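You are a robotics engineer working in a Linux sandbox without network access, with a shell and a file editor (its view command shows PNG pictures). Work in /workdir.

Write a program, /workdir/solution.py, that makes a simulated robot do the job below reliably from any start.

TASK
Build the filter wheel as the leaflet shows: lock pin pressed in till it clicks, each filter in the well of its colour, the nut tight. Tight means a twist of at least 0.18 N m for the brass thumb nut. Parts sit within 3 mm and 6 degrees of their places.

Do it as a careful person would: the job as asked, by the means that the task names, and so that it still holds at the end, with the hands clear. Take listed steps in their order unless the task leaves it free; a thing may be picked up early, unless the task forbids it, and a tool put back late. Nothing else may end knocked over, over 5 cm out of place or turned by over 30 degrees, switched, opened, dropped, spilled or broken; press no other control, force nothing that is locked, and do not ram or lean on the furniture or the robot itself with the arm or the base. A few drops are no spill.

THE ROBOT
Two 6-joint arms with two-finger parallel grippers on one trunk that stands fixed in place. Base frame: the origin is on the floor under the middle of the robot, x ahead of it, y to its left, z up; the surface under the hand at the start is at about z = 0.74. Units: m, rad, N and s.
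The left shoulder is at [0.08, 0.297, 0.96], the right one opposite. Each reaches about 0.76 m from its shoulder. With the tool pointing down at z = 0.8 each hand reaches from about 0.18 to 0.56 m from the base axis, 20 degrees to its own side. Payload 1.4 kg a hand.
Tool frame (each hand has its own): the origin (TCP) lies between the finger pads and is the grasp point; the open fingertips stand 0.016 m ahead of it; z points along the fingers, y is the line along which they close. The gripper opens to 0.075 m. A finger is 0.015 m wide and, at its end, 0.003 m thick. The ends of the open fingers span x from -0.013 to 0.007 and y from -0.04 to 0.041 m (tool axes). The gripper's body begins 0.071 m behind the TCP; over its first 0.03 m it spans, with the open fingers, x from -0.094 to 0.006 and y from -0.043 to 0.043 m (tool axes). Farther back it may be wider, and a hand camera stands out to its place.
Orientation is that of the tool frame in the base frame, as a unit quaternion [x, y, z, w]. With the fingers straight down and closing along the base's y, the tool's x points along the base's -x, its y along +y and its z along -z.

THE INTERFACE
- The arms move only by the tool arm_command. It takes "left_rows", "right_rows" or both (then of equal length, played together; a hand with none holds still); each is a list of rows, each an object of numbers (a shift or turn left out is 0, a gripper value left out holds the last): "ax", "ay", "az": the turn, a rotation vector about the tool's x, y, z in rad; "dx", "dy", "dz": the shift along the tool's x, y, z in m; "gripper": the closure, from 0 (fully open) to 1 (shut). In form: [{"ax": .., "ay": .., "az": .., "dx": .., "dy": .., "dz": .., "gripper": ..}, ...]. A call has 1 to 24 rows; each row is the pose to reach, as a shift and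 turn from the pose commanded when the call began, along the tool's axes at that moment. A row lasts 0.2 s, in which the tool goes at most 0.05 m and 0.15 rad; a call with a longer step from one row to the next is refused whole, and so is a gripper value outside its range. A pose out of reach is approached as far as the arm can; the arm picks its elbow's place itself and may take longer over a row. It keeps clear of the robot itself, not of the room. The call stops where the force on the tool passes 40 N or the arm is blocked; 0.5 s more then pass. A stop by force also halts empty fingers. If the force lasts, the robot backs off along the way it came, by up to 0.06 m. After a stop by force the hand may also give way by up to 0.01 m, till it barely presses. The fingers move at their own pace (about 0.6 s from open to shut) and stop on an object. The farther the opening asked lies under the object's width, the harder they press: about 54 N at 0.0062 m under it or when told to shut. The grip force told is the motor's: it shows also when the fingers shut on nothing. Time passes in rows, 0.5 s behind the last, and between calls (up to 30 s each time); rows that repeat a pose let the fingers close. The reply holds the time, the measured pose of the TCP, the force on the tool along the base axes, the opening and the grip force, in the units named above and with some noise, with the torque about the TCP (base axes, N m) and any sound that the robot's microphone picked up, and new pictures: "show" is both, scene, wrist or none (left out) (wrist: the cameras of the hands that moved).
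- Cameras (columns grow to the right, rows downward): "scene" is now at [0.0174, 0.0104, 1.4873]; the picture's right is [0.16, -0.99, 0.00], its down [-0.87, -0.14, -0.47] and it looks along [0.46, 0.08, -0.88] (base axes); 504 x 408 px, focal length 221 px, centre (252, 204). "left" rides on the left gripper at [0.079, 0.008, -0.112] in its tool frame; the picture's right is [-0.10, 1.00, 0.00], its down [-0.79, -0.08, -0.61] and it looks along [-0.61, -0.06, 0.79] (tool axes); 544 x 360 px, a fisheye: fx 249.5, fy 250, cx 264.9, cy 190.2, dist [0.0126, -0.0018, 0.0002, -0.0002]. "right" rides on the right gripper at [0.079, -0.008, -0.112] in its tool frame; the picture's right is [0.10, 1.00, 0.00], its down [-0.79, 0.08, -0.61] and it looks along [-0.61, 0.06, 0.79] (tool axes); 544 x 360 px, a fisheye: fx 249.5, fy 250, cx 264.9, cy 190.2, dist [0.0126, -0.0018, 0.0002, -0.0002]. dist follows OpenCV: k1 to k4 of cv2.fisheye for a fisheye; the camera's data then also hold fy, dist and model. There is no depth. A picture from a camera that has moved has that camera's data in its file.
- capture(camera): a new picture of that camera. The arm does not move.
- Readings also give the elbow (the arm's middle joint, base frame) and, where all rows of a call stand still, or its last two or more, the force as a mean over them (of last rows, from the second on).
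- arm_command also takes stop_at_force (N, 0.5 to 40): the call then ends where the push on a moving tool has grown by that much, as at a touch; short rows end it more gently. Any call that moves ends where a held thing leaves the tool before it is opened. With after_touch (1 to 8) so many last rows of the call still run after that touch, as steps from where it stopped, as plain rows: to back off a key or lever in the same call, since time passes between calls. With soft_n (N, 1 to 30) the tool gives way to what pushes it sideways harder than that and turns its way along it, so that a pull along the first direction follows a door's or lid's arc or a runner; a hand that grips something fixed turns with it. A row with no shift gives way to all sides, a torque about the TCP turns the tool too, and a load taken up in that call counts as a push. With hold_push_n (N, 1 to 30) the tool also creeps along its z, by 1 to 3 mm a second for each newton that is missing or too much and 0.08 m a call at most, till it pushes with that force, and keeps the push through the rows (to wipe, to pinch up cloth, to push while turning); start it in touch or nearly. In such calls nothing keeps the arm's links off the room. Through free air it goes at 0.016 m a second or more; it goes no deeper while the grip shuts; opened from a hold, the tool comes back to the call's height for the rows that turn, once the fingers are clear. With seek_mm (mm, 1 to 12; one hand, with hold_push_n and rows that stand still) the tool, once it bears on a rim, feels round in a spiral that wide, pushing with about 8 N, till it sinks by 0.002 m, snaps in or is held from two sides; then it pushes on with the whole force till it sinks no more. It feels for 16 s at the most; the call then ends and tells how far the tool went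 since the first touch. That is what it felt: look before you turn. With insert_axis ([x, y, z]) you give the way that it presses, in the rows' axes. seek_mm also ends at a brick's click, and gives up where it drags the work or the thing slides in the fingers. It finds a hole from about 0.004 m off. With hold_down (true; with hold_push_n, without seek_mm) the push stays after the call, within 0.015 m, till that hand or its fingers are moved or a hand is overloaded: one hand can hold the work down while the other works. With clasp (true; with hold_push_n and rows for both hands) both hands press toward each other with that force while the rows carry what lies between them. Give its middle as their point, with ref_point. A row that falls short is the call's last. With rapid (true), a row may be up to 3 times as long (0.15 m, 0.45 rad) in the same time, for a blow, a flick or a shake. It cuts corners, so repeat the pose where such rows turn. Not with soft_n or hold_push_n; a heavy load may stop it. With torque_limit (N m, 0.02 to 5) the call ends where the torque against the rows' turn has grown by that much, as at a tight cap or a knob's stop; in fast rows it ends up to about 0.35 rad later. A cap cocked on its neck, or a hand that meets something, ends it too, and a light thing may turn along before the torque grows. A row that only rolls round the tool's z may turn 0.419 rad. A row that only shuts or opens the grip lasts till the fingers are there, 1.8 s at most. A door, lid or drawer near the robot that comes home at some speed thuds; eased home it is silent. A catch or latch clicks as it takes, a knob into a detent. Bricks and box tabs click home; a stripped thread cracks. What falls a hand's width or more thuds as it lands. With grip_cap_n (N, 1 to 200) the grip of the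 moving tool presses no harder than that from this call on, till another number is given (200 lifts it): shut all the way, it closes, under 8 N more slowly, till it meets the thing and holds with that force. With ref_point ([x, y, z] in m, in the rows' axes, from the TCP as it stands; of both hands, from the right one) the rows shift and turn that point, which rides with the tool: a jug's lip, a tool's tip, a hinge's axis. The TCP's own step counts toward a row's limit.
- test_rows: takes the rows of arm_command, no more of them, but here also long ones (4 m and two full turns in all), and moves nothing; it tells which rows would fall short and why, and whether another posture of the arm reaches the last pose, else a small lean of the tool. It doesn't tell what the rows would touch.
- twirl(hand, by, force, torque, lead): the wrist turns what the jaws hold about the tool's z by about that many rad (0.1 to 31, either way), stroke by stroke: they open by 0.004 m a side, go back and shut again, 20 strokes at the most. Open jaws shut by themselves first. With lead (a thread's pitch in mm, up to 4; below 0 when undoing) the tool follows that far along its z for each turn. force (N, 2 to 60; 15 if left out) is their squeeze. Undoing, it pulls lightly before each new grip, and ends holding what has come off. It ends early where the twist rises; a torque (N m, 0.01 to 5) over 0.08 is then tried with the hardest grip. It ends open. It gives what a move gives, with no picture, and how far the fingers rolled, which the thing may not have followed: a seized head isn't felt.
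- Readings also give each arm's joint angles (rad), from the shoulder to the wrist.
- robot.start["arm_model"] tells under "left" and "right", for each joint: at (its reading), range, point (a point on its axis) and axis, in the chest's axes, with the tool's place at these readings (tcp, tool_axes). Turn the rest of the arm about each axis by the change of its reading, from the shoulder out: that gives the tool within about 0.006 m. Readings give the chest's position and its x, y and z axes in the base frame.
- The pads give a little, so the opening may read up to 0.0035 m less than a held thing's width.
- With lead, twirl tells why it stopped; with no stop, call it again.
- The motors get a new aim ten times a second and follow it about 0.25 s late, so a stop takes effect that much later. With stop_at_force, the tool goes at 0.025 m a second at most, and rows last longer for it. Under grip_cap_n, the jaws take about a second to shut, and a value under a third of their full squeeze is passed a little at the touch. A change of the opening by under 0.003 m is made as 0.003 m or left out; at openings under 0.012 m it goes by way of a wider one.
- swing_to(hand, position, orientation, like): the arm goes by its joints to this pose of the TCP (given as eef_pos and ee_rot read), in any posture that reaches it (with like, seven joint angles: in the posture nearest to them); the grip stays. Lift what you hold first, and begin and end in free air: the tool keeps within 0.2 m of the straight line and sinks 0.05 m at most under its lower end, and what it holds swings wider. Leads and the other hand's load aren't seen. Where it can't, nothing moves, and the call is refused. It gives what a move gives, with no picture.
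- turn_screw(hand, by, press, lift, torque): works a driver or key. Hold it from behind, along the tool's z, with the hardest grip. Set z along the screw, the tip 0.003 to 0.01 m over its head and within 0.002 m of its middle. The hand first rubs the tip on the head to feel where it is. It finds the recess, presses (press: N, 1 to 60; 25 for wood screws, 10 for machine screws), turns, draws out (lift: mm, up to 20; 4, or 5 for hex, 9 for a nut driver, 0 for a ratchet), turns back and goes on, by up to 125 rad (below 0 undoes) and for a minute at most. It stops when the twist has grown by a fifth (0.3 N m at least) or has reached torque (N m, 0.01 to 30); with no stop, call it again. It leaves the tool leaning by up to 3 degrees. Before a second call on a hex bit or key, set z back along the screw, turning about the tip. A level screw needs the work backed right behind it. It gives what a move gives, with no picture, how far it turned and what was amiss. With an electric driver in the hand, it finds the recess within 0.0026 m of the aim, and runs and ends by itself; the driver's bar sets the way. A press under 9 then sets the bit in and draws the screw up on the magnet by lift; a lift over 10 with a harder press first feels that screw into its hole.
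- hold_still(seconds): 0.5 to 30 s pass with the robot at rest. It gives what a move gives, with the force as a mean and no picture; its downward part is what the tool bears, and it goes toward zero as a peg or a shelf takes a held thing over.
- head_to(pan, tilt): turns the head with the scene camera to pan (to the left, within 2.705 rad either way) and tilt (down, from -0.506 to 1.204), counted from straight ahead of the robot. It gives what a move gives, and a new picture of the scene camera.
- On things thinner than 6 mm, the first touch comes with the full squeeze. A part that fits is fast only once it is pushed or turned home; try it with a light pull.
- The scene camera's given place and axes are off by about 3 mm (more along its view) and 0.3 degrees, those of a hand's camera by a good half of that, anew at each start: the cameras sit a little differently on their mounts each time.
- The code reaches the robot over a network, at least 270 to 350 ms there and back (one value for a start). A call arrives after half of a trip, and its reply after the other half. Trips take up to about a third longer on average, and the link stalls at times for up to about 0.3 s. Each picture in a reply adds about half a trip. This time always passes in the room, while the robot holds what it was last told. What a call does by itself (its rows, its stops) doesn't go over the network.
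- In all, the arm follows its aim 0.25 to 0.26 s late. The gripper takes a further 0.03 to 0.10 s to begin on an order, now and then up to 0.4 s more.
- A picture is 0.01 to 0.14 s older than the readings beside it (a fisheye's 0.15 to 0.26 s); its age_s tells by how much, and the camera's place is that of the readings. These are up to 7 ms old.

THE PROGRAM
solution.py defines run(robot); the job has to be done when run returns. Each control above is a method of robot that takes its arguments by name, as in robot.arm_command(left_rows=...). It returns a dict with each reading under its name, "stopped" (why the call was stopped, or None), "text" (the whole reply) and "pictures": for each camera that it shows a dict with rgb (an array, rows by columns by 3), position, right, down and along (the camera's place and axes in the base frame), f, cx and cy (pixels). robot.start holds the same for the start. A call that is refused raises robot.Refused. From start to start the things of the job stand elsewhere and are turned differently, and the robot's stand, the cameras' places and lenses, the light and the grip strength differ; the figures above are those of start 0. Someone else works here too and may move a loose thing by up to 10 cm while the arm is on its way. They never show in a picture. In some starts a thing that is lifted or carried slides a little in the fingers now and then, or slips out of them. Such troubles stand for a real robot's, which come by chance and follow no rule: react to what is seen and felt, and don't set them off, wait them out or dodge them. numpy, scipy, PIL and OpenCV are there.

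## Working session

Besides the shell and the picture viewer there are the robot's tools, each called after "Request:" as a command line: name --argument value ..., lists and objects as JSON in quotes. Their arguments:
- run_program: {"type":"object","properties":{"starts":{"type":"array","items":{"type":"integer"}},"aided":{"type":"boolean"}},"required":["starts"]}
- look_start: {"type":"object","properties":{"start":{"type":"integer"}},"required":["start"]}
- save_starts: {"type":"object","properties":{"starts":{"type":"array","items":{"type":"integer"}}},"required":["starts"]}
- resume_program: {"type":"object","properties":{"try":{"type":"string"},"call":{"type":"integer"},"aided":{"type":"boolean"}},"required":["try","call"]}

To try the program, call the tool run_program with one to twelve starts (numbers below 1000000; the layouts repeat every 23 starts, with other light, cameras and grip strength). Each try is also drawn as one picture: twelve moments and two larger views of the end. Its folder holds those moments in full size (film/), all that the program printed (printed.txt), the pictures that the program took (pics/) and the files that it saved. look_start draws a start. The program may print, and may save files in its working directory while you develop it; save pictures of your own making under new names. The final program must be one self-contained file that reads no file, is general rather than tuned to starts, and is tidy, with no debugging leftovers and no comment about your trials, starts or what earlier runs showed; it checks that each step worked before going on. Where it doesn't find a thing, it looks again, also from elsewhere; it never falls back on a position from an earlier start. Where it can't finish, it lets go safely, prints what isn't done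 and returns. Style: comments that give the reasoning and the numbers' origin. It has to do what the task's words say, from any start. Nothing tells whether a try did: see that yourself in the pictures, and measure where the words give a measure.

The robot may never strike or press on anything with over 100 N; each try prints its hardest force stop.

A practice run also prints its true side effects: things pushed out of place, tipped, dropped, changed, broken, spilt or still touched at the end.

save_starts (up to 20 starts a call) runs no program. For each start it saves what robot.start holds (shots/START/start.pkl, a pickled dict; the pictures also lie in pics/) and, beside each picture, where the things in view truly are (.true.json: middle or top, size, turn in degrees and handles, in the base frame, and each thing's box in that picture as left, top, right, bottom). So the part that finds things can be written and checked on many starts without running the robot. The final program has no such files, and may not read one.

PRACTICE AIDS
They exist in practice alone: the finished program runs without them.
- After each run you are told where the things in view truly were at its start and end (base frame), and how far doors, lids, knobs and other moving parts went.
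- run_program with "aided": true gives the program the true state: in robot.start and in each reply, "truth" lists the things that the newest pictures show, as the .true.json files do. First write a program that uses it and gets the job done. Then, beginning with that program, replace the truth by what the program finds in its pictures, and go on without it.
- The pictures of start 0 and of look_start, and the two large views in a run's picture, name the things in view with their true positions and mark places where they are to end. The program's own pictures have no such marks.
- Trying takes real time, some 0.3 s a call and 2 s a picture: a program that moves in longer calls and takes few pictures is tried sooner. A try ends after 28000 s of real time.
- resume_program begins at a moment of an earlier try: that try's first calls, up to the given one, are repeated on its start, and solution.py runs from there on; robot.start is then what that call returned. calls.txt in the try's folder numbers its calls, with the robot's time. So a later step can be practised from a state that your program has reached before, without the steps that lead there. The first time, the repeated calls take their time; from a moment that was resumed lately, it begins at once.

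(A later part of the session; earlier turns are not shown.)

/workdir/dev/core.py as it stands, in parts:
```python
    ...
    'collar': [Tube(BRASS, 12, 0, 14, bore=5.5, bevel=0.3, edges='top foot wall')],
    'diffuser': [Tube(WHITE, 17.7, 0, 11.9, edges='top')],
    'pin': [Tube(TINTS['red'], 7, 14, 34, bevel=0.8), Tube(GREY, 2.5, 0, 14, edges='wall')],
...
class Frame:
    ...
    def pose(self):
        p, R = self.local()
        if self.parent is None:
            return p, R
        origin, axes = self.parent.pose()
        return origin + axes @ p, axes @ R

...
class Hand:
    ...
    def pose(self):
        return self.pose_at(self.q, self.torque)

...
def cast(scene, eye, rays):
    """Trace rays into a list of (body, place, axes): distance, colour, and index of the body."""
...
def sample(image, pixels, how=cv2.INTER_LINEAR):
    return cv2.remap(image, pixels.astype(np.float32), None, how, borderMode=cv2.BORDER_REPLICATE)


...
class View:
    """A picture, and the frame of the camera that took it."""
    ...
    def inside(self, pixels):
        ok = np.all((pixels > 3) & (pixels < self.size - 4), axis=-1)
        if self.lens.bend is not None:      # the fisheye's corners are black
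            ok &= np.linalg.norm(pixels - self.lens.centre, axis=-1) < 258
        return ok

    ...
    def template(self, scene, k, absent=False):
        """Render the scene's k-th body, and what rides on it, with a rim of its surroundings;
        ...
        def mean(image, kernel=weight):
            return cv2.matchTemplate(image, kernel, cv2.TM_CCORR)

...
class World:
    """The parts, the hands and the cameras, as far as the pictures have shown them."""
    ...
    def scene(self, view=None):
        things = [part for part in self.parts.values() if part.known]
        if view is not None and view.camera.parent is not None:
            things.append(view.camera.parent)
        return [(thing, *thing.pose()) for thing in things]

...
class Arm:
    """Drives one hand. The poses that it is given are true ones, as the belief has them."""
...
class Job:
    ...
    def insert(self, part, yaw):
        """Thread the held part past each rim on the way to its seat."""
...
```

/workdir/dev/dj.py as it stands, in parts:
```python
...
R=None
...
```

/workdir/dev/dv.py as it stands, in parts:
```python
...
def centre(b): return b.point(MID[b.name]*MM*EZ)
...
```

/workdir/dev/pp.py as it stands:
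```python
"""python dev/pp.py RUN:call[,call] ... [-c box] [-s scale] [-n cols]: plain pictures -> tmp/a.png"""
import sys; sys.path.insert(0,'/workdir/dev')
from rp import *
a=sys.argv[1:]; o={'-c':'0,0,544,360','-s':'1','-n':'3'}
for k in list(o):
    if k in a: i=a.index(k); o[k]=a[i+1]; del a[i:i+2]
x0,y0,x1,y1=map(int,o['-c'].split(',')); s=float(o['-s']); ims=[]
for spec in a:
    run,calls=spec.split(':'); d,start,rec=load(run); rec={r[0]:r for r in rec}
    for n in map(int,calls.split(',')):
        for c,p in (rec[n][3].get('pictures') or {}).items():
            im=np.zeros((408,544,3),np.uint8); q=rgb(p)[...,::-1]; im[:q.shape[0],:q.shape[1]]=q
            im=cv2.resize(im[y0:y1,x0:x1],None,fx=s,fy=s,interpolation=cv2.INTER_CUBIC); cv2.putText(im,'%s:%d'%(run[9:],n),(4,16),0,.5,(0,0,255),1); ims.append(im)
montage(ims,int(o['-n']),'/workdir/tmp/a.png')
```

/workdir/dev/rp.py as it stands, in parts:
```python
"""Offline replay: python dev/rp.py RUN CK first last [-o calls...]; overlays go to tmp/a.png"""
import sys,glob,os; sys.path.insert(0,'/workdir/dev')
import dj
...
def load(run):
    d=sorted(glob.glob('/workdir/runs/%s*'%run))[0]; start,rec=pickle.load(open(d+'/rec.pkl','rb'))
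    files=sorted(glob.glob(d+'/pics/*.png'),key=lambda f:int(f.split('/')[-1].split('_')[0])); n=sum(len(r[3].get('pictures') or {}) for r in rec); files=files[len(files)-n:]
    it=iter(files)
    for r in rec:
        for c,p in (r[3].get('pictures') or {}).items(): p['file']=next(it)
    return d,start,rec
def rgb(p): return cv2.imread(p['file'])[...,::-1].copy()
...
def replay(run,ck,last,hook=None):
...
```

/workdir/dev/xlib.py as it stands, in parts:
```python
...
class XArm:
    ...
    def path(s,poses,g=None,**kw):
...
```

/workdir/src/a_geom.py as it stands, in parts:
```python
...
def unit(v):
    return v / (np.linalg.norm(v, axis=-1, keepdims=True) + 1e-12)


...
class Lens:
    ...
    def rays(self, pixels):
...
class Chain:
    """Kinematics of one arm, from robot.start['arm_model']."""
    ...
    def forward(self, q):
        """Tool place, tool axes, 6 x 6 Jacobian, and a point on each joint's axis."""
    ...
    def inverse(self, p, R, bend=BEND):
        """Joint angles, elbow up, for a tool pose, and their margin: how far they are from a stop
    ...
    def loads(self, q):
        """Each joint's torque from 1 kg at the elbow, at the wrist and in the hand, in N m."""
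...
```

```bash
cd /workdir && for s in 9 10 5; do echo == $s; ./L 032_start$s | grep -n -A14 'STEP washer' | head -60; done
```

```text
== 9
107:STEP washer #246 err [-0.  5. -1.]
108- grip right merit 1.7 tilt 0>0 to [0.42 0.14 0.83]
109-  confirm #250 washer 0.65 [-0.4  4.5 -1.5]
110-  confirm #251 washer 0.58 [-12.4   0.1  -1.5]
111->> Setback: the washer is not where it was
112-RECOVER #253 the washer is not where it was
113- LOCATE washer {'c': array([ 0.5 , -0.12,  0.74]), 'yaw': 139.0, 'tilt': 0, 'z': [0.74, 0.75]}
114-  inspect #258 0.90 [ 497.41 -118.7     0.  ] tilt 0
115- located [-1.3  3.9 -0.9] tilt 0 {'c': array([ 0.5 , -0.12,  0.74]), 'yaw': 139.0, 'tilt': 0, 'z': [0.74, 0.75]}
116:STEP washer #263 err [-1.  4. -1.]
117- grip right merit 1.8 tilt 0>0 to [0.42 0.14 0.83]
118-  confirm #266 washer 0.69 [-0.7  4.  -1.5]
119-  confirm #267 washer 0.56 [-0.7  4.  -1.5]
120->> Setback: the washer is not where it was
121-RECOVER #270 the washer is not where it was
122- LOCATE washer {'c': array([ 0.51, -0.12,  0.74]), 'yaw': 141.0, 'tilt': 0, 'z': [0.74, 0.75]}
123-  inspect #275 0.88 [ 506.03 -114.43    0.  ] tilt 0
124- located [-0.4  3.8 -1.4] tilt 0 {'c': array([ 0.51, -0.12,  0.74]), 'yaw': 141.0, 'tilt': 0, 'z': [0.74, 0.75]}
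125:STEP washer #280 err [ 0.  4. -2.]
126- grip right merit 1.8 tilt 0>0 to [0.42 0.14 0.83]
127-  confirm #283 washer 0.65 [ 0.   3.8 -1.9]
128-  confirm #284 washer 0.57 [-0.1  3.7 -1.9]
129->> Setback: the washer is not where it was
130-RECOVER #287 the washer is not where it was
131- LOCATE washer {'c': array([ 0.51, -0.12,  0.74]), 'yaw': 144.0, 'tilt': 0, 'z': [0.74, 0.75]}
132-  inspect #292 0.89 [ 510.71 -112.02    0.  ] tilt 0
133- located [ 0.   3.7 -1.9] tilt 0 {'c': array([ 0.51, -0.12,  0.74]), 'yaw': 144.0, 'tilt': 0, 'z': [0.74, 0.75]}
134:STEP washer #297 err [ 0.  4. -2.]
135- grip right merit 1.8 tilt 0>0 to [0.42 0.14 0.83]
136-  confirm #300 washer 0.69 [ 0.4  3.6 -2.3]
137-  confirm #301 washer 0.58 [-11.8  -1.6  -2.3]
138->> Setback: the washer is not where it was
139-RECOVER #304 the washer is not where it was
140- LOCATE washer {'c': array([ 0.52, -0.11,  0.74]), 'yaw': 143.0, 'tilt': 0, 'z': [0.74, 0.75]}
141-  inspect #309 0.89 [ 516.88 -107.68    0.  ] tilt 0
142- located [-0.4  3.8 -2.3] tilt 0 {'c': array([ 0.52, -0.11,  0.74]), 'yaw': 143.0, 'tilt': 0, 'z': [0.74, 0.75]}
143:STEP washer #314 err [-0.  4. -3.]
144- grip right merit 1.8 tilt 0>0 to [0.42 0.14 0.83]
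145-  confirm #317 washer 0.70 [-0.3  3.6 -2.6]
146-  confirm #318 washer 0.56 [-0.3  3.5 -2.6]
147->> Setback: the washer is not where it was
148-RECOVER #321 the washer is not where it was
149- LOCATE washer {'c': array([ 0.53, -0.11,  0.74]), 'yaw': 135.0, 'tilt': 0, 'z': [0.74, 0.75]}
150-  inspect #326 0.91 [ 528.6  -104.42    0.  ] tilt 0
151- located [-0.6  3.5 -2.6] tilt 0 {'c': array([ 0.53, -0.11,  0.74]), 'yaw': 135.0, 'tilt': 0, 'z': [0.74, 0.75]}
152:STEP washer #331 err [-0.  3. -3.]
153- grip right merit 1.8 tilt 0>0 to [0.42 0.14 0.83]
154-  confirm #334 washer 0.70 [-0.4  3.5 -2.8]
155-  confirm #335 washer 0.57 [-0.4  3.5 -2.9]
156->> Setback: the washer is not where it was
157-RECOVER #338 the washer is not where it was
158- LOCATE washer {'c': array([ 0.53, -0.1 ,  0.74]), 'yaw': 142.0, 'tilt': 0, 'z': [0.74, 0.75]}
159-  inspect #343 0.91 [ 533.93 -101.22    0.  ] tilt 0
160- located [ 0.2  4.2 -2.9] tilt 0 {'c': array([ 0.53, -0.1 ,  0.74]), 'yaw': 142.0, 'tilt': 0, 'z': [0.74, 0.75]}
161:STEP washer #346 err [ 0.  4. -3.]
162- grip right merit 1.8 tilt 0>0 to [0.42 0.14 0.83]
163-  confirm #349 washer 0.69 [ 0.4  4.1 -3.1]
164-  confirm #350 washer 0.57 [ 0.3  4.1 -3.1]
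165->> Setback: the washer is not where it was
166-RECOVER #353 the washer is not where it was
== 10
121:STEP washer #280 err [-5.  2.  0.]
122- grip right merit 1.7 tilt 0>0 to [0.52 0.04 0.83]
123-  confirm #283 washer 0.68 [-5.   2.2  0.4]
124-  confirm #284 washer 0.48 [-5.   2.2  0.4]
125->> Setback: the washer is not where it was
126-RECOVER #287 the washer is not where it was
127- LOCATE washer {'c': array([ 0.56, -0.19,  0.74]), 'yaw': -6.0, 'tilt': 0, 'z': [0.74, 0.75]}
128-  inspect #292 0.91 [ 559.1  -185.01    0.  ] tilt 0
129- located [-4.8  0.8  0.8] tilt 0 {'c': array([ 0.56, -0.19,  0.74]), 'yaw': -6.0, 'tilt': 0, 'z': [0.74, 0.75]}
130:STEP washer #295 err [-5.  1.  1.]
131- grip right merit 1.8 tilt 0>0 to [0.52 0.04 0.83]
132-  confirm #297 washer 0.68 [-4.9  0.7  0.8]
133-  confirm #298 washer 0.42 [-5.   0.8  0.8]
134->> Setback: the washer is not where it was
135-RECOVER #298 the washer is not where it was
136- LOCATE washer {'c': array([ 0.56, -0.19,  0.74]), 'yaw': -6.0, 'tilt': 0, 'z': [0.74, 0.75]}
137-  inspect #302 0.89 [ 558.93 -185.24    0.  ] tilt 0
138- located [-5.3  0.5  0.8] tilt 0 {'c': array([ 0.56, -0.19,  0.74]), 'yaw': -6.0, 'tilt': 0, 'z': [0.74, 0.75]}
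139:STEP washer #305 err [-5.  1.  1.]
140- grip right merit 1.8 tilt 0>0 to [0.52 0.04 0.83]
141-  confirm #307 washer 0.67 [-5.3  0.5  0.8]
142-  confirm #308 washer 0.46 [-5.4  0.5  0.8]
143->> Setback: the washer is not where it was
144-RECOVER #311 the washer is not where it was
145- LOCATE washer {'c': array([ 0.57, -0.18,  0.74]), 'yaw': 19.0, 'tilt': 0, 'z': [0.74, 0.75]}
146-  inspect #316 0.88 [ 566.82 -180.55    0.  ] tilt 0
147- located [-5.8  0.6  0.8] tilt 0 {'c': array([ 0.57, -0.18,  0.74]), 'yaw': 19.0, 'tilt': 0, 'z': [0.74, 0.75]}
148:STEP washer #319 err [-6.  1.  1.]
149- grip right merit 1.8 tilt 0>0 to [0.52 0.04 0.83]
150-  confirm #321 washer 0.69 [-5.8  0.7  0.8]
151-  confirm #322 washer 0.44 [-5.9  0.7  0.8]
152->> Setback: the washer is not where it was
153-RECOVER #322 the washer is not where it was
154- LOCATE washer {'c': array([ 0.57, -0.18,  0.74]), 'yaw': 19.0, 'tilt': 0, 'z': [0.74, 0.75]}
155-  inspect #326 0.90 [ 566.03 -181.28    0.  ] tilt 0
156- located [-6.2  0.7  0.9] tilt 0 {'c': array([ 0.57, -0.18,  0.74]), 'yaw': 19.0, 'tilt': 0, 'z': [0.74, 0.75]}
157:STEP washer #329 err [-6.  1.  1.]
158- grip right merit 1.8 tilt 0>0 to [0.52 0.04 0.83]
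159-  confirm #331 washer 0.68 [-6.1  0.7  0.8]
160-  confirm #332 washer 0.43 [-6.2  0.7  0.8]
161->> Setback: the washer is not where it was
162-RECOVER #332 the washer is not where it was
163- LOCATE washer {'c': array([ 0.57, -0.18,  0.74]), 'yaw': 19.0, 'tilt': 0, 'z': [0.74, 0.75]}
164-  inspect #336 0.88 [ 565.68 -181.17    0.  ] tilt 0
165- located [-6.4  0.3  0.9] tilt 0 {'c': array([ 0.57, -0.18,  0.74]), 'yaw': 19.0, 'tilt': 0, 'z': [0.74, 0.75]}
166:STEP washer #339 err [-6.  0.  1.]
167- grip right merit 1.8 tilt 0>0 to [0.52 0.04 0.83]
168-  confirm #341 washer 0.69 [-6.3  0.4  0.9]
169-  confirm #342 washer 0.47 [-6.3  0.4  0.9]
170->> Setback: the washer is not where it was
171-RECOVER #345 the washer is not where it was
172- LOCATE washer {'c': array([ 0.58, -0.18,  0.74]), 'yaw': 11.0, 'tilt': 0, 'z': [0.74, 0.75]}
173-  inspect #350 0.91 [ 574.09 -180.42    0.  ] tilt 0
174- located [-5.4  0.9  0.9] tilt 0 {'c': array([ 0.58, -0.18,  0.74]), 'yaw': 11.0, 'tilt': 0, 'z': [0.74, 0.75]}
175:STEP washer #353 err [-5.  1.  1.]
176- grip right merit 1.8 tilt 0>0 to [0.52 0.04 0.83]
177-  confirm #356 washer 0.47 [-5.6  0.8  0.9]
178->> Setback: the washer is not where it was
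179-RECOVER #359 the washer is not where it was
180- LOCATE washer {'c': array([ 0.59, -0.18,  0.74]), 'yaw': 10.0, 'tilt': 0, 'z': [0.74, 0.75]}
== 5
102:STEP washer #224 err [-0.  2.  0.]
103- grip right merit 1.8 tilt 0>0 to [0.44 0.12 0.83]
104-  confirm #228 washer 0.56 [-0.2  2.3  0. ]
105-  held #232 lean 30 open 33.5 agr 0.42 err [-13.2   1.9  -0.5] tilt 2 true 0
106-  above #237 bel [-0.1 -2.1 29.3] t1 true [ -8.5 -13.6  33. ] t4 agr 0.33 lamp 0.83
107-  lower #238 bel [ 1.2 -0.1 14.3] t0 true [ -7.4 -11.7  18. ] t3 agr 0.40 lamp 0.82
108-  above #238 bel [ 1.2 -0.1 14.3] t0 true [ -7.4 -11.7  18. ] t3 agr 0.40 lamp 0.82
109-  lower #239 bel [-2.5 -3.7 13.5] t3 true [-11.5 -14.5  17. ] t2 agr 0.41 lamp 0.83
110-  seated washer False -0.16 #242 bel [-0.  0.  0.] t0 true [-28.7 -49.  -15. ] t9 agr 0.56 lamp 0.79
111->> Setback: the washer is not where it was
112-RECOVER #242 the washer is not where it was
113- LOCATE washer {'c': array([0.47, 0.17, 0.82]), 'yaw': 150.0, 'tilt': 9, 'z': [0.81, 0.825]}
114-  inspect #249 0.67 [472.79 166.67  59.  ] tilt 90
115- located [ 1.6  1.3 -2.8] tilt 118 {'c': array([0.47, 0.17, 0.82]), 'yaw': 150.0, 'tilt': 9, 'z': [0.81, 0.825]}
116:STEP washer #257 err [ 2.  1. -3.]
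117->> Setback: the washer is out of reach
118-RECOVER #257 the washer is out of reach
119:STEP washer #261 err [ 3.  1. -4.]
120->> Setback: the washer is out of reach
121-RECOVER #261 the washer is out of reach
122:STEP washer #265 err [ 3.  1. -4.]
123->> Setback: the washer is out of reach
124-RECOVER #265 the washer is out of reach
125:STEP washer #269 err [ 4.  1. -4.]
126->> Setback: the washer is out of reach
127-RECOVER #269 the washer is out of reach
128:STEP washer #273 err [ 4.  1. -4.]
129->> Setback: the washer is out of reach
130-RECOVER #273 the washer is out of reach
131:STEP washer #277 err [ 4.  1. -4.]
132->> Setback: the washer is out of reach
133-RECOVER #277 the washer is out of reach
134:STEP washer #281 err [ 4.  1. -4.]
135->> Setback: the washer is out of reach
136-RECOVER #281 the washer is out of reach
137-END TROUBLE it takes too many steps done 11 calls 289 real 1418 | tur [ 1.  -0.3  0. ] t0 pin [ 0.1 -0.  -0.5] t0 pur [ 0.1 -0.4 -0.2] t0 blu [ 0.9 -0.4 -0.2] t0 gre [ 0.8 -0.9 -0.2] t0 yel [ 0.9 -0.5
138-  #100  left=23 t 341.6 F [0.1, -0.8, 0.1] open 0.0125 53.1  heard: snap
```

```bash
cd /workdir && python dev/pp.py 032_start9:250,251,258 032_start10:283,284,292 032_start5:228,229,232 -c 140,90,400,300 -s 1.6 -n 3
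```

```text
(no output)
```

View /workdir/tmp/a.png

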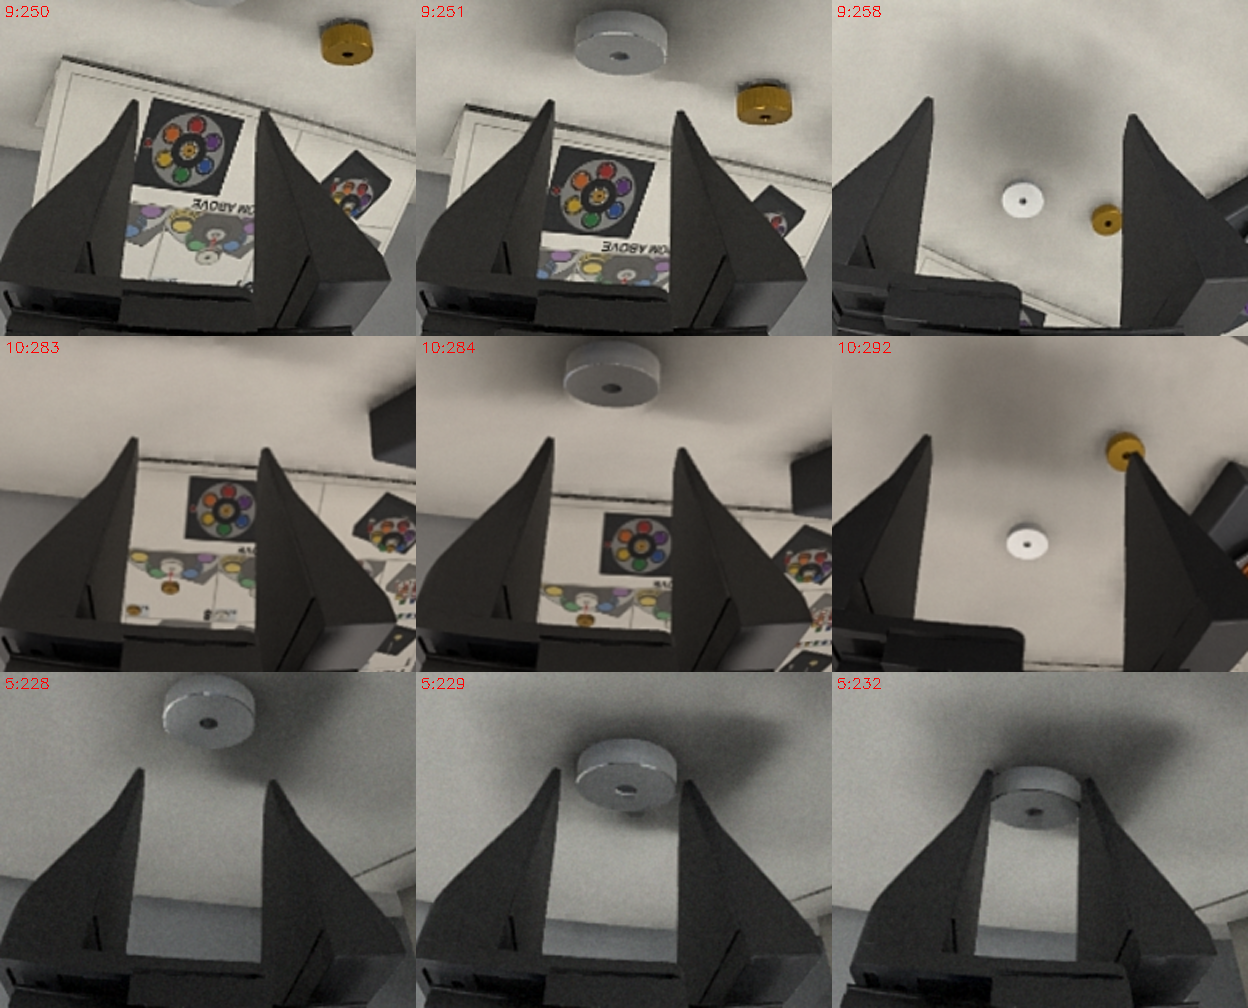

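```bash
cd /workdir && cat > tmp/ds.py <<'EOF'
"""Replays a run and keeps the world before each picture: tmp/ds/RUN.pkl"""
import sys; sys.path.insert(0,'/workdir/dev')
from rp import *
import copy
run=sys.argv[1]; out=[]
obs=World.observe
cur={}
take=Arm.take
def t(a,reply):
    p=(reply.get('pictures') or {}).get(a.side)
    cur['p']=p; cur['arm']=a
    try: take(a,reply)
    finally: cur['p']=None
def o(W,view):
    if cur.get('p') is None: return obs(W,view)
    W.last={}; W.tags={}; W.offers={}
    before=pickle.dumps(W); r=obs(W,view)
    a=cur['arm']
    out.append(dict(n=dj.R.n,side=a.side,held=a.held and a.held.name,W=before,x=W.belief.x.copy(),seen=r,pic={k:v for k,v in cur['p'].items() if k!='rgb'},T=dict(dj.R.T),now=list(dj.R.now)))
    return r
World.observe=o; Arm.take=t
os.makedirs('/workdir/tmp/ds',exist_ok=True)
t0=time.time()
try: replay(run,0,10000)
except Exception as e: print('exc',repr(e))
pickle.dump(out,open('/workdir/tmp/ds/%s.pkl'%run,'wb')); print(run,len(out),dj.R.n,time.time()-t0)
EOF
export OMP_NUM_THREADS=1; diff dev/core.py runs/032_start9/core_used.py && (for s in 9 5 2; do python tmp/ds.py 032_start$s; done &  for s in 10 14 3; do python tmp/ds.py 032_start$s; done; wait); du -sh tmp/ds; df -h /workdir | tail -1
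```

```text
exc Trouble('it takes too many steps')
032_start9 173 376 145.0354118347168
exc Trouble('it takes too many steps')
032_start10 181 382 154.64635109901428
exc Trouble('it takes too many steps')
032_start5 141 285 123.40134525299072
032_start2 183 408 121.39667201042175
032_start14 266 677 237.2930817604065
Still running in the background as job /tmp/bash_jobs.1000/2cc1f8e340dc (pid 7130).
```

```bash
cd /workdir && cat > tmp/col.py <<'EOF'
import sys; sys.path.insert(0,'/workdir/dev')
from rp import *
rows=[]
for run in ['032_start%d'%s for s in (9,5,2,10,14)]:
    for e in pickle.load(open('tmp/ds/%s.pkl'%run,'rb')):
        W=pickle.loads(e['W']); W.belief.x=e['x']; hand=W.hands[e['side']]
        want=[n for n in ('washer','diffuser','collar','nut','turret','keeper','lamp') if e['seen'].get(n,0)>.55]
        if not want: continue
        v=View({**e['pic'],'rgb':rgb(e['pic'])},hand.camera); scene=W.scene(v); eye=v.camera.pose()[0]
        for n in want:
            b=W.parts[n]; k=[s[0] for s in scene].index(b); p,R=b.pose()
            if n in e['T'] and np.linalg.norm(centre(b)-e['T'][n]['c'])>.009: continue
            if R[2,2]<.95 or np.linalg.norm(p-eye)>.35: continue
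            d=v.template(scene,k)
            if not d: continue
            g=d[0]; rays=v.rays(g.reshape(-1,2)); dep,col,own=cast(scene,eye,rays); s=b.solids[0]
            r,nr=s.hit((eye-p)@R,rays@R)
            mine=(own==k)&(abs(r-dep)<1e-6)&v.inside(g.reshape(-1,2))
            out=[]
            for m in (mine&(nr[:,2]>.9),mine&(abs(nr[:,2])<.1)):
                m=cv2.erode(m.reshape(g.shape[:2]).astype(np.uint8),np.ones((3,3)))>0
                out.append(np.median(sample(v.light,g)[m],axis=0) if m.sum()>5 else np.full(3,np.nan))
            rows.append((run,e['n'],n,unit(eye-p-R@b.middle),e['held']==n,*out))
pickle.dump(rows,open('tmp/col.pkl','wb'))
EOF
OMP_NUM_THREADS=1 python tmp/col.py; python - <<'EOF'
import pickle,numpy as np,warnings
warnings.simplefilter('ignore')
rows=pickle.load(open('/workdir/tmp/col.pkl','rb'))
for n in ('washer','diffuser','collar','nut','turret','keeper','lamp'):
    R=[r for r in rows if r[2]==n]; el=np.array([np.degrees(np.arcsin(r[3][2])) for r in R]); top=np.array([r[5].mean() for r in R]); wall=np.array([r[6].mean() for r in R])
    print(n)
    for a in range(0,90,10):
        m=(el>=a)&(el<a+10)
        if m.sum(): print('  ',a,m.sum(),'top',np.nanpercentile(top[m],[10,50,90]).round(2),'wall',np.nanpercentile(wall[m],[10,50,90]).round(2))
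EOF
```

```text
washer
   0 1 top [2.5 2.5 2.5] wall [0.61 0.61 0.61]
   10 20 top [1.71 2.02 2.2 ] wall [0.37 0.6  0.83]
   20 51 top [0.41 1.74 2.02] wall [0.3  0.57 0.69]
   30 75 top [0.06 0.56 1.69] wall [0.27 0.3  0.5 ]
   40 29 top [0.2  1.46 1.69] wall [0.21 0.41 0.55]
   50 35 top [0.36 0.61 1.44] wall [0.18 0.33 0.41]
   60 3 top [1.46 1.47 1.48] wall [0.74 0.74 0.74]
diffuser
   0 1 top [nan nan nan] wall [0. 0. 0.]
   10 6 top [1.98 2.05 2.06] wall [0.01 0.12 0.19]
   20 4 top [1.76 1.84 1.92] wall [0.04 0.16 0.28]
   30 6 top [1.41 1.6  1.93] wall [0.21 0.23 0.24]
   40 38 top [0.32 0.88 1.07] wall [0.17 0.23 0.28]
   50 49 top [0.48 0.79 1.33] wall [0.12 0.36 0.7 ]
   60 32 top [0.73 1.   1.29] wall [0.2  0.38 0.73]
   70 20 top [0.91 1.45 1.56] wall [nan nan nan]
   80 2 top [0.95 1.07 1.18] wall [nan nan nan]
collar
   0 18 top [nan nan nan] wall [0.03 0.03 0.04]
   10 15 top [0.11 0.13 0.15] wall [0.02 0.02 0.02]
   20 18 top [0.05 0.09 0.13] wall [0.01 0.02 0.13]
   30 12 top [0.05 0.05 0.12] wall [0.01 0.08 0.12]
   40 9 top [0.03 0.05 0.07] wall [0.   0.1  0.17]
   50 21 top [0.02 0.06 0.25] wall [0.01 0.01 0.2 ]
   60 16 top [0.03 0.14 0.88] wall [0.01 0.02 0.2 ]
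   70 4 top [0.26 0.76 0.95] wall [0.02 0.02 0.16]
nut
   0 2 top [0.21 0.22 0.22] wall [0.2 0.2 0.2]
   10 28 top [0.1  0.17 0.23] wall [0.12 0.19 0.21]
   20 90 top [0.02 0.11 0.19] wall [0.15 0.18 0.23]
   30 77 top [0.1  0.16 0.21] wall [0.13 0.19 0.24]
   40 56 top [0.01 0.17 0.21] wall [0.08 0.16 0.23]
   50 17 top [0.12 0.25 0.47] wall [0.11 0.15 0.21]
   60 16 top [0.62 0.87 1.26] wall [0.12 0.14 0.18]
turret
   0 52 top [0.3  0.31 0.76] wall [nan nan nan]
   10 67 top [0.16 0.3  0.61] wall [nan nan nan]
   20 86 top [0.15 0.32 0.47] wall [nan nan nan]
   30 132 top [0.18 0.32 0.43] wall [nan nan nan]
   40 146 top [0.25 0.4  0.62] wall [nan nan nan]
   50 90 top [0.31 0.78 1.52] wall [nan nan nan]
   60 50 top [0.46 1.21 1.91] wall [nan nan nan]
   70 2 top [1.64 1.79 1.94] wall [nan nan nan]
   80 7 top [1.52 1.61 1.86] wall [nan nan nan]
keeper
   0 21 top [0.05 0.05 0.06] wall [nan nan nan]
   10 21 top [0.02 0.03 0.05] wall [nan nan nan]
   20 39 top [0.01 0.02 0.03] wall [nan nan nan]
   30 79 top [0.   0.01 0.03] wall [nan nan nan]
   40 42 top [0.   0.01 0.03] wall [nan nan nan]
   50 29 top [0.01 0.02 0.04] wall [nan nan nan]
   60 15 top [0.02 0.02 0.04] wall [nan nan nan]
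lamp
   0 28 top [0.05 0.09 0.13] wall [0.03 0.04 0.04]
   10 116 top [0.03 0.09 0.18] wall [0.02 0.04 0.04]
   20 100 top [0.03 0.09 0.14] wall [0.03 0.04 0.07]
   30 80 top [0.03 0.1  0.13] wall [0.03 0.05 0.09]
   40 147 top [0.06 0.1  0.14] wall [0.04 0.06 0.07]
   50 117 top [0.09 0.12 0.17] wall [0.06 0.06 0.06]
   60 92 top [0.09 0.16 0.22] wall [nan nan nan]
   70 27 top [0.17 0.19 0.21] wall [nan nan nan]
   80 7 top [0.14 0.14 0.15] wall [nan nan nan]/workdir/tmp/col.py:18: RuntimeWarning: invalid value encountered in subtract
  mine=(own==k)&(abs(r-dep)<1e-6)&v.inside(g.reshape(-1,2))
```

```bash
cd /workdir && ./L 032_start3 | sed -n 1,140p | cut -c1-150
```

```text
STEP collar #3 err [-2. -1. -1.]
 grip left merit 2.0 tilt 0>0 to [0.53 0.07 0.78]
  held #9 lean 20 open 22.4 agr 0.73 err [-2.2 -0.1 -1. ] tilt 1 true 0
  above #13 bel [ 0.1 -0.9 73.9] t0 true [ 1.   0.1 74. ] t1 agr 0.68 lamp 0.85
  lower #14 bel [-1.3 -2.7 52. ] t0 true [-1.2 -1.7 52. ] t1 agr 0.62 lamp 0.85
  above #15 bel [-1.6 -0.5 72. ] t0 true [-1.   0.3 72. ] t1 agr 0.69 lamp 0.86
  lower #16 bel [-1.5 -2.4 53.6] t2 true [-1.2 -1.7 54. ] t2 agr 0.61 lamp 0.84
  above #17 bel [-1.3  0.9 71.4] t0 true [-0.9  1.3 72. ] t1 agr 0.70 lamp 0.85
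  lower #18 bel [-2.9 -0.8 53. ] t1 true [-3.1 -0.5 53. ] t2 agr 0.60 lamp 0.84
  above #19 bel [-0.5 -1.6 75.5] t0 true [-0.1 -0.8 76. ] t1 agr 0.70 lamp 0.86
  lower #20 bel [-1.2 -2.7 53.7] t0 true [-1.2 -1.7 54. ] t1 agr 0.63 lamp 0.85
  above #21 bel [-2.5 -1.3 72.3] t1 true [-2.1 -0.6 72. ] t1 agr 0.69 lamp 0.86
  lower #22 bel [-2.9 -1.  56.9] t0 true [-3.1 -0.5 57. ] t1 agr 0.61 lamp 0.84
  above #23 bel [-0.1 -1.5 71.3] t0 true [-0.1 -0.8 71. ] t1 agr 0.68 lamp 0.86
  lower #24 bel [-0.3 -2.7 53.8] t1 true [-0.2 -1.8 54. ] t2 agr 0.62 lamp 0.84
>> Setback: the collar stays on a rim
RECOVER #24 the collar stays on a rim
  above #29 bel [-240.7 -113.1  -10.8] t1 true [-240.4 -115.3  -10. ] t0 agr 0.76 lamp 0.88
  lower #30 bel [-242.9 -114.4  -38.6] t0 true [-242.5 -116.1  -38. ] t1 agr 0.74 lamp 0.85
STEP collar #37 err [-3.  1. -2.]
 grip left merit 1.9 tilt 0>0 to [0.53 0.07 0.78]
  held #43 lean 20 open 22.4 agr 0.71 err [-2.6  0.6 -1.7] tilt 1 true 0
  above #47 bel [-1.3 -2.1 71.8] t0 true [-1.2 -1.7 72. ] t2 agr 0.66 lamp 0.85
  lower #48 bel [-1.2 -2.6 53.5] t1 true [-1.2 -1.7 54. ] t2 agr 0.58 lamp 0.84
  above #49 bel [ 0.  -1.4 73.8] t0 true [-0.1 -0.8 74. ] t1 agr 0.68 lamp 0.86
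  lower #50 bel [-2.2 -2.  53.6] t0 true [-2.2 -1.6 54. ] t2 agr 0.58 lamp 0.83
  above #51 bel [-0.   0.8 72.8] t0 true [ 0.1  1.2 73. ] t1 agr 0.69 lamp 0.85
  lower #52 bel [-1.9 -2.3 52.1] t1 true [-2.2 -1.6 52. ] t3 agr 0.59 lamp 0.84
  above #53 bel [-1.1 -1.8 76.8] t0 true [-1.1 -0.7 77. ] t1 agr 0.69 lamp 0.86
  lower #54 bel [-1.7 -2.5 54.4] t1 true [-1.2 -1.7 55. ] t2 agr 0.58 lamp 0.84
  above #55 bel [-2.4 -2.2 71.8] t0 true [-2.2 -1.6 72. ] t2 agr 0.66 lamp 0.85
  lower #56 bel [-2.4 -2.  55.4] t0 true [-2.2 -1.6 55. ] t2 agr 0.62 lamp 0.84
  above #57 bel [ 0.3 -1.1 70.9] t1 true [ 1.   0.1 71. ] t2 agr 0.67 lamp 0.86
  lower #58 bel [-1.2 -2.8 53.9] t1 true [-1.2 -1.7 54. ] t2 agr 0.61 lamp 0.84
>> Setback: the collar stays on a rim
RECOVER #58 the collar stays on a rim
  above #63 bel [-233.8  -54.1  -11.3] t0 true [-234.1  -55.6  -11. ] t2 agr 0.71 lamp 0.86
  lower #64 bel [-236.   -55.8  -38.4] t1 true [-236.3  -57.4  -38. ] t2 agr 0.71 lamp 0.85
STEP collar #71 err [-2.  1. -2.]
 grip left merit 1.9 tilt 0>0 to [0.53 0.07 0.78]
  held #77 lean 20 open 22.4 agr 0.72 err [-2.2  1.1 -2.2] tilt 1 true 0
  above #81 bel [ 0.5  0.  77.6] t0 true [ 1.1  1.1 78. ] t2 agr 0.72 lamp 0.86
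  lower #82 bel [-2.  -2.1 54.6] t1 true [-1.2 -1.7 55. ] t3 agr 0.61 lamp 0.85
  above #83 bel [-1.8 -1.  72. ] t0 true [-1.1 -0.7 72. ] t2 agr 0.67 lamp 0.86
  lower #84 bel [-2.1 -2.1 55.1] t0 true [-2.2 -1.6 55. ] t2 agr 0.62 lamp 0.84
  above #85 bel [-0.1  0.5 73.5] t0 true [ 0.1  1.2 74. ] t2 agr 0.68 lamp 0.85
  lower #86 bel [-2.6 -1.3 53.8] t1 true [-2.1 -0.6 54. ] t3 agr 0.61 lamp 0.84
  above #87 bel [-0.8 -1.9 77.5] t0 true [-0.1 -0.8 78. ] t2 agr 0.70 lamp 0.86
  lower #88 bel [-1.9 -2.2 56. ] t0 true [-1.2 -1.7 56. ] t2 agr 0.63 lamp 0.84
  above #89 bel [-2.5  0.1 75.7] t0 true [-2.   0.4 76. ] t2 agr 0.69 lamp 0.86
  lower #90 bel [-2.5 -1.9 52.8] t1 true [-2.2 -1.6 53. ] t2 agr 0.61 lamp 0.84
  above #91 bel [-0.8 -1.9 72.1] t0 true [-0.1 -0.8 72. ] t2 agr 0.66 lamp 0.86
  lower #92 bel [-0.6 -2.8 52.8] t1 true [-0.2 -1.8 53. ] t3 agr 0.60 lamp 0.85
>> Setback: the collar stays on a rim
RECOVER #92 the collar stays on a rim
  above #97 bel [-232.4  -54.8  -11.6] t0 true [-232.1  -55.8  -11. ] t2 agr 0.70 lamp 0.85
  lower #98 bel [-235.3  -55.7  -38.1] t0 true [-235.2  -56.5  -38. ] t2 agr 0.71 lamp 0.87
STEP collar #105 err [-3.  2. -3.]
 grip left merit 1.9 tilt 0>0 to [0.53 0.07 0.78]
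  held #112 lean 20 open 22.4 agr 0.71 err [-2.7  1.6 -3. ] tilt 1 true 0
  above #117 bel [ 0.2 -2.8 73. ] t0 true [ 0.8 -1.9 73. ] t2 agr 0.67 lamp 0.86
  lower #118 bel [-1.9 -2.  54.3] t1 true [-2.2 -1.6 55. ] t2 agr 0.60 lamp 0.84
  above #119 bel [-0.  -0.4 75.8] t0 true [ 0.   0.2 76. ] t2 agr 0.70 lamp 0.86
  lower #120 bel [-1.2 -2.4 54.5] t1 true [-1.2 -1.7 55. ] t2 agr 0.60 lamp 0.84
  above #121 bel [-1.3  1.7 74.6] t0 true [-0.8  2.3 75. ] t2 agr 0.72 lamp 0.85
  lower #122 bel [-2.5 -1.2 52.4] t1 true [-2.1 -0.6 53. ] t3 agr 0.59 lamp 0.84
  above #123 bel [-1.4 -2.7 74.4] t0 true [-1.3 -2.7 75. ] t2 agr 0.66 lamp 0.85
  lower #124 bel [-0.2 -2.5 56.8] t0 true [-0.2 -1.8 57. ] t2 agr 0.61 lamp 0.85
  above #125 bel [-1.3 -1.8 56.5] t0 true [-1.2 -1.7 57. ] t2 agr 0.63 lamp 0.84
  lower #126 bel [-0.4 -0.3 37.5] t0 true [ 0.   0.2 38. ] t2 agr 0.56 lamp 0.85
  above #126 bel [-0.4 -0.3 37.5] t0 true [ 0.   0.2 38. ] t2 agr 0.56 lamp 0.85
  lower #127 bel [-0.3 -0.2  0.1] t1 true [0.  0.2 1. ] t3 agr 0.55 lamp 0.82
  seated collar True 0.64 #130 bel [-0.3 -0.3 -0.4] t0 true [0.  0.2 0. ] t0 agr 0.65 lamp 0.83
STEP diffuser #130 err [-4.  2. -3.]
 grip left merit 2.1 tilt 0>0 to [0.47 0.07 0.78]
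  confirm #134 diffuser 0.67 [-3.7  2.4 -3. ]
  held #137 lean 10 open 34.3 agr 0.35 err [-3.3  1.8 -3. ] tilt 1 true 0
  above #142 bel [ 0.9 -1.3 13.5] t0 true [ 1.5 -0.2 14. ] t1 agr 0.75 lamp 0.82
  lower #143 bel [-0.1 -2.9  8.1] t0 true [ 0.3 -2.1  9. ] t1 agr 0.80 lamp 0.81
  above #144 bel [-1.9 -1.8  9.4] t0 true [-1.6 -0.9 10. ] t1 agr 0.79 lamp 0.82
  lower #145 bel [-1.3 -2.9  7.4] t0 true [-0.7 -2.   8. ] t1 agr 0.81 lamp 0.82
  above #146 bel [-1.8 -0.1 11.9] t0 true [-1.3  1.1 12. ] t1 agr 0.76 lamp 0.81
  lower #147 bel [-2.2 -2.   8.7] t1 true [-1.6 -0.9  9. ] t1 agr 0.80 lamp 0.82
  above #148 bel [-1.5 -3.  13.3] t0 true [-1.7 -1.9 14. ] t1 agr 0.77 lamp 0.82
  lower #149 bel [-0.5 -3.4  6.6] t0 true [ 0.3 -2.1  7. ] t0 agr 0.80 lamp 0.82
  above #150 bel [-3.2  0.2 12.9] t0 true [-3.3  1.3 13. ] t1 agr 0.77 lamp 0.83
  lower #151 bel [-4.1 -2.1  6.4] t0 true [-3.6 -1.7  7. ] t1 agr 0.81 lamp 0.82
  above #152 bel [ 2.6 -0.1 14.4] t0 true [ 2.6  0.7 15. ] t1 agr 0.76 lamp 0.82
  lower #153 bel [ 5.  -2.9  3.6] t1 true [ 5.4 -1.7  4. ] t1 agr 0.80 lamp 0.82
>> Setback: the diffuser stays on a rim
RECOVER #153 the diffuser stays on a rim
  above #158 bel [-232.5    4.7   -9.2] t1 true [-232.2    5.2   -9. ] t0 agr 0.58 lamp 0.88
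  lower #159 bel [-234.6    1.5  -38.4] t0 true [-234.6    1.5  -38. ] t1 agr 0.45 lamp 0.87
STEP diffuser #166 err [-3.  2. -4.]
 grip left merit 2.2 tilt 0>0 to [0.47 0.07 0.78]
  held #172 lean 0 open 34.3 agr 0.49 err [-2.7  2.8 -3.6] tilt 0 true 0
  above #177 bel [ 1.1 -0.9 13.5] t0 true [ 1.4 -1.2 14. ] t0 agr 0.64 lamp 0.72
  lower #178 bel [-0.6 -0.3 -0. ] t0 true [-0.5 -0.   0. ] t1 agr 0.72 lamp 0.72
  seated diffuser True 0.37 #181 bel [-0.6 -0.4 -0.1] t0 true [-0.5 -0.   0. ] t0 agr 0.88 lamp 0.79
  seated collar True 0.82 #184 bel [ 0.   0.1 -0.7] t0 true [0.  0.2 0. ] t0 agr 0.85 lamp 0.83
  seated diffuser False 0.25 #184 bel [-0.1 -0.6 -0.2] t0 true [-0.5 -0.   0. ] t0 agr 0.93 lamp 0.83
  seated diffuser True 0.29 #185 bel [ 0.  -0.7 -0.4] t0 true [-0.5 -0.   0. ] t0 agr 0.87 lamp 0.84
STEP turret #185 err [-2.  2. -4.]
 grip left merit 2.7 tilt 0>0 to [0.53 0.07 0.81]
  held #191 lean 20 open 28.9 agr 0.85 err [-2.3  1.4 -3.6] tilt 0 true 0
  above #195 bel [-1.1 -5.7 51.5] t1 true [-0.9 -4.6 52. ] t2 agr 0.79 lamp -1.00
  lower #196 bel [-1.2 -2.3 33.9] t1 true [-1.6 -1.6 35. ] t1 agr 0.79 lamp -1.00
  above #197 bel [-1.1 -2.1 37. ] t1 true [-1.6 -1.6 38. ] t1 agr 0.79 lamp -1.00
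  lower #198 bel [-1.6 -2.1 34.1] t0 true [-1.6 -1.6 35. ] t0 agr 0.79 lamp -1.00
  above #199 bel [-1.1 -2.3 34.9] t1 true [-1.6 -1.6 35. ] t1 agr 0.79 lamp -1.00
  lower #200 bel [-0.4 -0.2 16.8] t0 true [-0.4  0.3 17. ] t0 agr 0.80 lamp -1.00
  above #200 bel [-0.4 -0.2 16.8] t0 true [-0.4  0.3 17. ] t0 agr 0.80 lamp -1.00
  lower #201 bel [-0.2  0.1 -0.8] t0 true [-0.4  0.3  0. ] t0 agr 0.79 lamp 0.82
  seated turret True 0.64 #204 bel [-0.1  0.  -0.4] t0 true [-0.4  0.3  0. ] t0 agr 0.77 lamp 0.79
STEP pin #204 err [-2.  1. -4.]
 aligned #204-225 true 0.0
 grip left merit 1.4 tilt -90>0 to [ 0.54 -0.01  0.8 ]
  held #235 lean -37 open 12.6 agr 0.73 err [-1.5  1.1 -3.5] tilt 91 true 90
  above #240 bel [ 0.4 -2.1 23. ] t1 true [-0.7 -1.9 22.5] t2 agr 0.75 lamp 0.77
  lower #241 bel [-0.6 -0.8 10.7] t0 true [-1.6 -0.8 10.5] t4 agr 0.76 lamp 0.74
  above #241 bel [-0.6 -0.8 10.7] t0 true [-1.6 -0.8 10.5] t4 agr 0.76 lamp 0.74
  lower #242 bel [-0.6 -0.7 10.5] t0 true [-0.6 -0.9 10.5] t4 agr 0.76 lamp 0.76
  push 14 False #243 bel [-0.9 -1.   4.9] t1 true [-0.6 -0.9  4.5] t4 agr 0.73 lamp 0.72
  seated pin True 0.77 #246 bel [-0.   0.   4.9] t0 true [-0.5  0.1  4.5] t1 agr 0.90 lamp 0.81
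STEP pin #246 err [-1.  1. -3.]
 grip right merit 0.0 tilt 0>0 to [ 0.54 -0.01  0.81]
  held #257 lean 30 open 12.9 agr 0.64 err [-1.3  0.7 -3.1] tilt 0 true 1
  push 19 True #258 bel [ 0.  -0.1  1. ] t0 true [-0.5  0.1  1.5] t0 agr 0.68 lamp 0.78
  seated pin True 0.83 #261 bel [0.1 0.  0. ] t0 true [-0.5  0.1  1.5] t0 agr 0.85 lamp 0.81
STEP purple #261 err [-1.  1. -3.]
 grip right merit 2.0 tilt 0>0 to [0.5  0.11 0.8 ]
  held #268 lean 40 open 30.3 agr 0.86 err [-0.6  0.8 -2.4] tilt 1 true 1
  above #273 bel [ 0.3 -0.9 13.6] t0 true [-0.1 -1.2 12.8] t2 agr 0.84 lamp 0.78
  lower #274 bel [ 0.2 -0.7  0.5] t0 true [-0.1 -1.2 -0.2] t2 agr 0.82 lamp 0.76
  seated purple True 0.54 #277 bel [-0.2 -0.   0.1] t0 true [ 0.  -0.2 -0.2] t0 agr 0.84 lamp 0.80
STEP blue #277 err [-1.  1. -3.]
 grip right merit 0.8 tilt 0>0 to [0.55 0.12 0.8 ]
  held #285 lean 53 open 30.3 agr 0.69 err [-0.9  0.5 -1.8] tilt 4 true 0
  above #290 bel [-0.7 -1.8 11. ] t1 true [-1.7 -1.8  9.8] t3 agr 0.80 lamp 0.74
  lower #291 bel [-0.3 -0.5 -0.6] t0 true [-0.6 -0.9 -1.2] t2 agr -1.00 lamp 0.70
```

```bash
cd /workdir && cat > tmp/aims.py <<'EOF'
import sys; sys.path.insert(0,'/workdir/dev')
from rp import *
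def calls(run):
    """(n, side, rows as joint aims, q before, q after, reply, kw)"""
    d,start,rec=load(run); ch={s:Chain(start,s) for s in('left','right')}; cmd={s:ch[s].forward(ch[s].home)[:2] for s in ch}; last={s:ch[s].home for s in ch}
    for n,name,kw,r in rec:
        if name=='swing_to':
            s=kw['hand']; cmd[s]=(np.array(kw['position']),Rotation.from_quat(kw['orientation']).as_matrix())
        elif name=='arm_command':
            s='left' if 'left_rows' in kw else 'right'; p,R=cmd[s]; path=[]; a0=ch[s].inverse(p,R,0)[0]
            for w in kw[s+'_rows']:
                cmd[s]=(p+R@[w['dx'],w['dy'],w['dz']],R@rot([w['ax'],w['ay'],w['az']])); path.append(ch[s].inverse(*cmd[s],0)[0])
        else: continue
        ang=np.array(r[s+'_joint angles'])[Chain.JOINTS]
        q=ch[s].inverse(np.array(r[s+'_eef_pos']),ch[s].forward(ang)[1],0)[0]
        if name=='arm_command':
            if r['stopped']: cmd[s]=ch[s].forward(q)[:2]
            else: yield n,s,np.array([a0]+path),last[s],q,r,kw,ch[s]
        last[s]=q
if __name__=='__main__':
  np.set_printoptions(precision=1)
  for st in (2,5,9,10,14,3):
    for side in ('left','right'):
        E=[];T=[];D=[]
        for n,s,path,q0,q,r,kw,ch in calls('032_start%d'%st):
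            if s!=side or len(path)<12: continue
            d=np.diff(path[:,0]); k=kw.get('show')
            flips=np.sum(d[1:]*d[:-1]<0)
            still=np.abs(path[-1]-path[-3]).max()<.004
            if flips>=6 and still and np.abs(path[-1]-path[-6]).max()<.02 and abs(d[-4])>1e-4: E.append(path[-1]-q); D.append(ch.forward(path[-1])[0]-ch.forward(q)[0])
            elif flips<2 and not any(w.get('gripper') for w in kw[s+'_rows'][1:]):
                mv=path[-1]-path[-6]; T.append(np.where(abs(mv)>.015,(path[-1]-q)*np.sign(mv),np.nan))
        E=np.array(E)*1e3; T=np.array(T)*1e3; D=np.array(D)*1e3
        print(st,side,len(E),'ease mean',E.mean(0),'sd',E.std(0),'| tcp',np.sqrt((D**2).mean(0)),'| travel lag',np.nanmedian(T,0))
EOF
OMP_NUM_THREADS=1 python tmp/aims.py
```

```text
2 left 36 ease mean [ 1.6 -2.1  1.1  0.1 -0.2  2.1] sd [1.5 4.  6.3 4.6 1.5 2.5] | tcp [1.1 0.9 2.5] | travel lag [2.1 6.8 2.1 3.  1.2 7.2]
2 right 16 ease mean [ 0.4 -3.9  1.4 -3.4 -0.4  0.2] sd [0.8 2.2 5.6 5.2 1.6 1.7] | tcp [0.9 1.1 2.8] | travel lag [3.7 8.3 7.9 4.7 2.7 3. ]
5 left 18 ease mean [-0.1 -0.4 -3.9  1.9 -0.6 -0.1] sd [1.1 5.4 4.1 5.3 1.9 2.1] | tcp [0.8 0.5 3.2] | travel lag [3.  8.5 6.2 4.1 5.3 5.1]
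5 right 12 ease mean [-1.  -1.5  1.1 -1.9 -0.8 -0.8] sd [1.4 2.4 5.1 3.9 1.4 1.7] | tcp [0.8 0.8 1.5] | travel lag [2.7 5.3 3.2 4.9 nan 0.5]
9 left 19 ease mean [ 0.8  0.3 -5.2  2.7 -0.   0.4] sd [1.2 4.7 3.9 5.8 1.2 1.4] | tcp [1.  0.6 2.6] | travel lag [3.  6.1 1.5 2.2 4.8 5.7]
9 right 16 ease mean [-0.9  1.7 -2.3 -1.  -0.7 -1.2] sd [0.9 2.6 3.9 4.  2.5 1.9] | tcp [1.  0.5 0.9] | travel lag [3.3 5.  2.8 2.6 4.1 4.2]
10 left 19 ease mean [ 0.7 -2.2  0.1 -3.1  0.8  1.2] sd [0.7 5.7 6.  4.2 1.7 1.1] | tcp [1.6 1.1 4.3] | travel lag [3.8 4.8 3.5 1.7 5.  5. ]
10 right 21 ease mean [-0.5 -2.4  4.  -3.9 -1.  -2.1] sd [0.7 1.9 3.2 4.  1.7 1.6] | tcp [0.7 0.5 1. ] | travel lag [ 3.6  4.6 -2.7  3.4  0.1  1.4]
14 left 16 ease mean [-0.4 -0.8 -6.6 -2.1 -0.1  0.9] sd [1.1 5.8 6.6 8.1 2.4 1.5] | tcp [3.4 1.9 5.7] | travel lag [  4.2   3.7   6.2   3.1 -11.4   1.6]
14 right 45 ease mean [ 0.6  3.7 -5.2  0.1  1.2 -0. ] sd [1.2 3.2 6.1 4.8 1.5 1.5] | tcp [0.9 0.8 1.2] | travel lag [ 2.7  6.1 10.2  4.   5.7  6.1]
3 left 88 ease mean [-0.4  2.6 -7.5  1.2 -0.6  0.8] sd [1.1 5.2 7.8 5.1 1.3 2. ] | tcp [1.6 0.8 3. ] | travel lag [2.6 7.2 8.6 4.6 3.9 6.2]
3 right 36 ease mean [-0.8 -3.   1.9 -4.5 -0.7 -0.3] sd [1.  3.8 5.4 4.7 2.1 1.7] | tcp [1.  0.7 2.7] | travel lag [3.6 3.7 2.1 5.4 4.8 1.7]/workdir/tmp/aims.py:34: RuntimeWarning: All-NaN slice encountered
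  print(st,side,len(E),'ease mean',E.mean(0),'sd',E.std(0),'| tcp',np.sqrt((D**2).mean(0)),'| travel lag',np.nanmedian(T,0))
```

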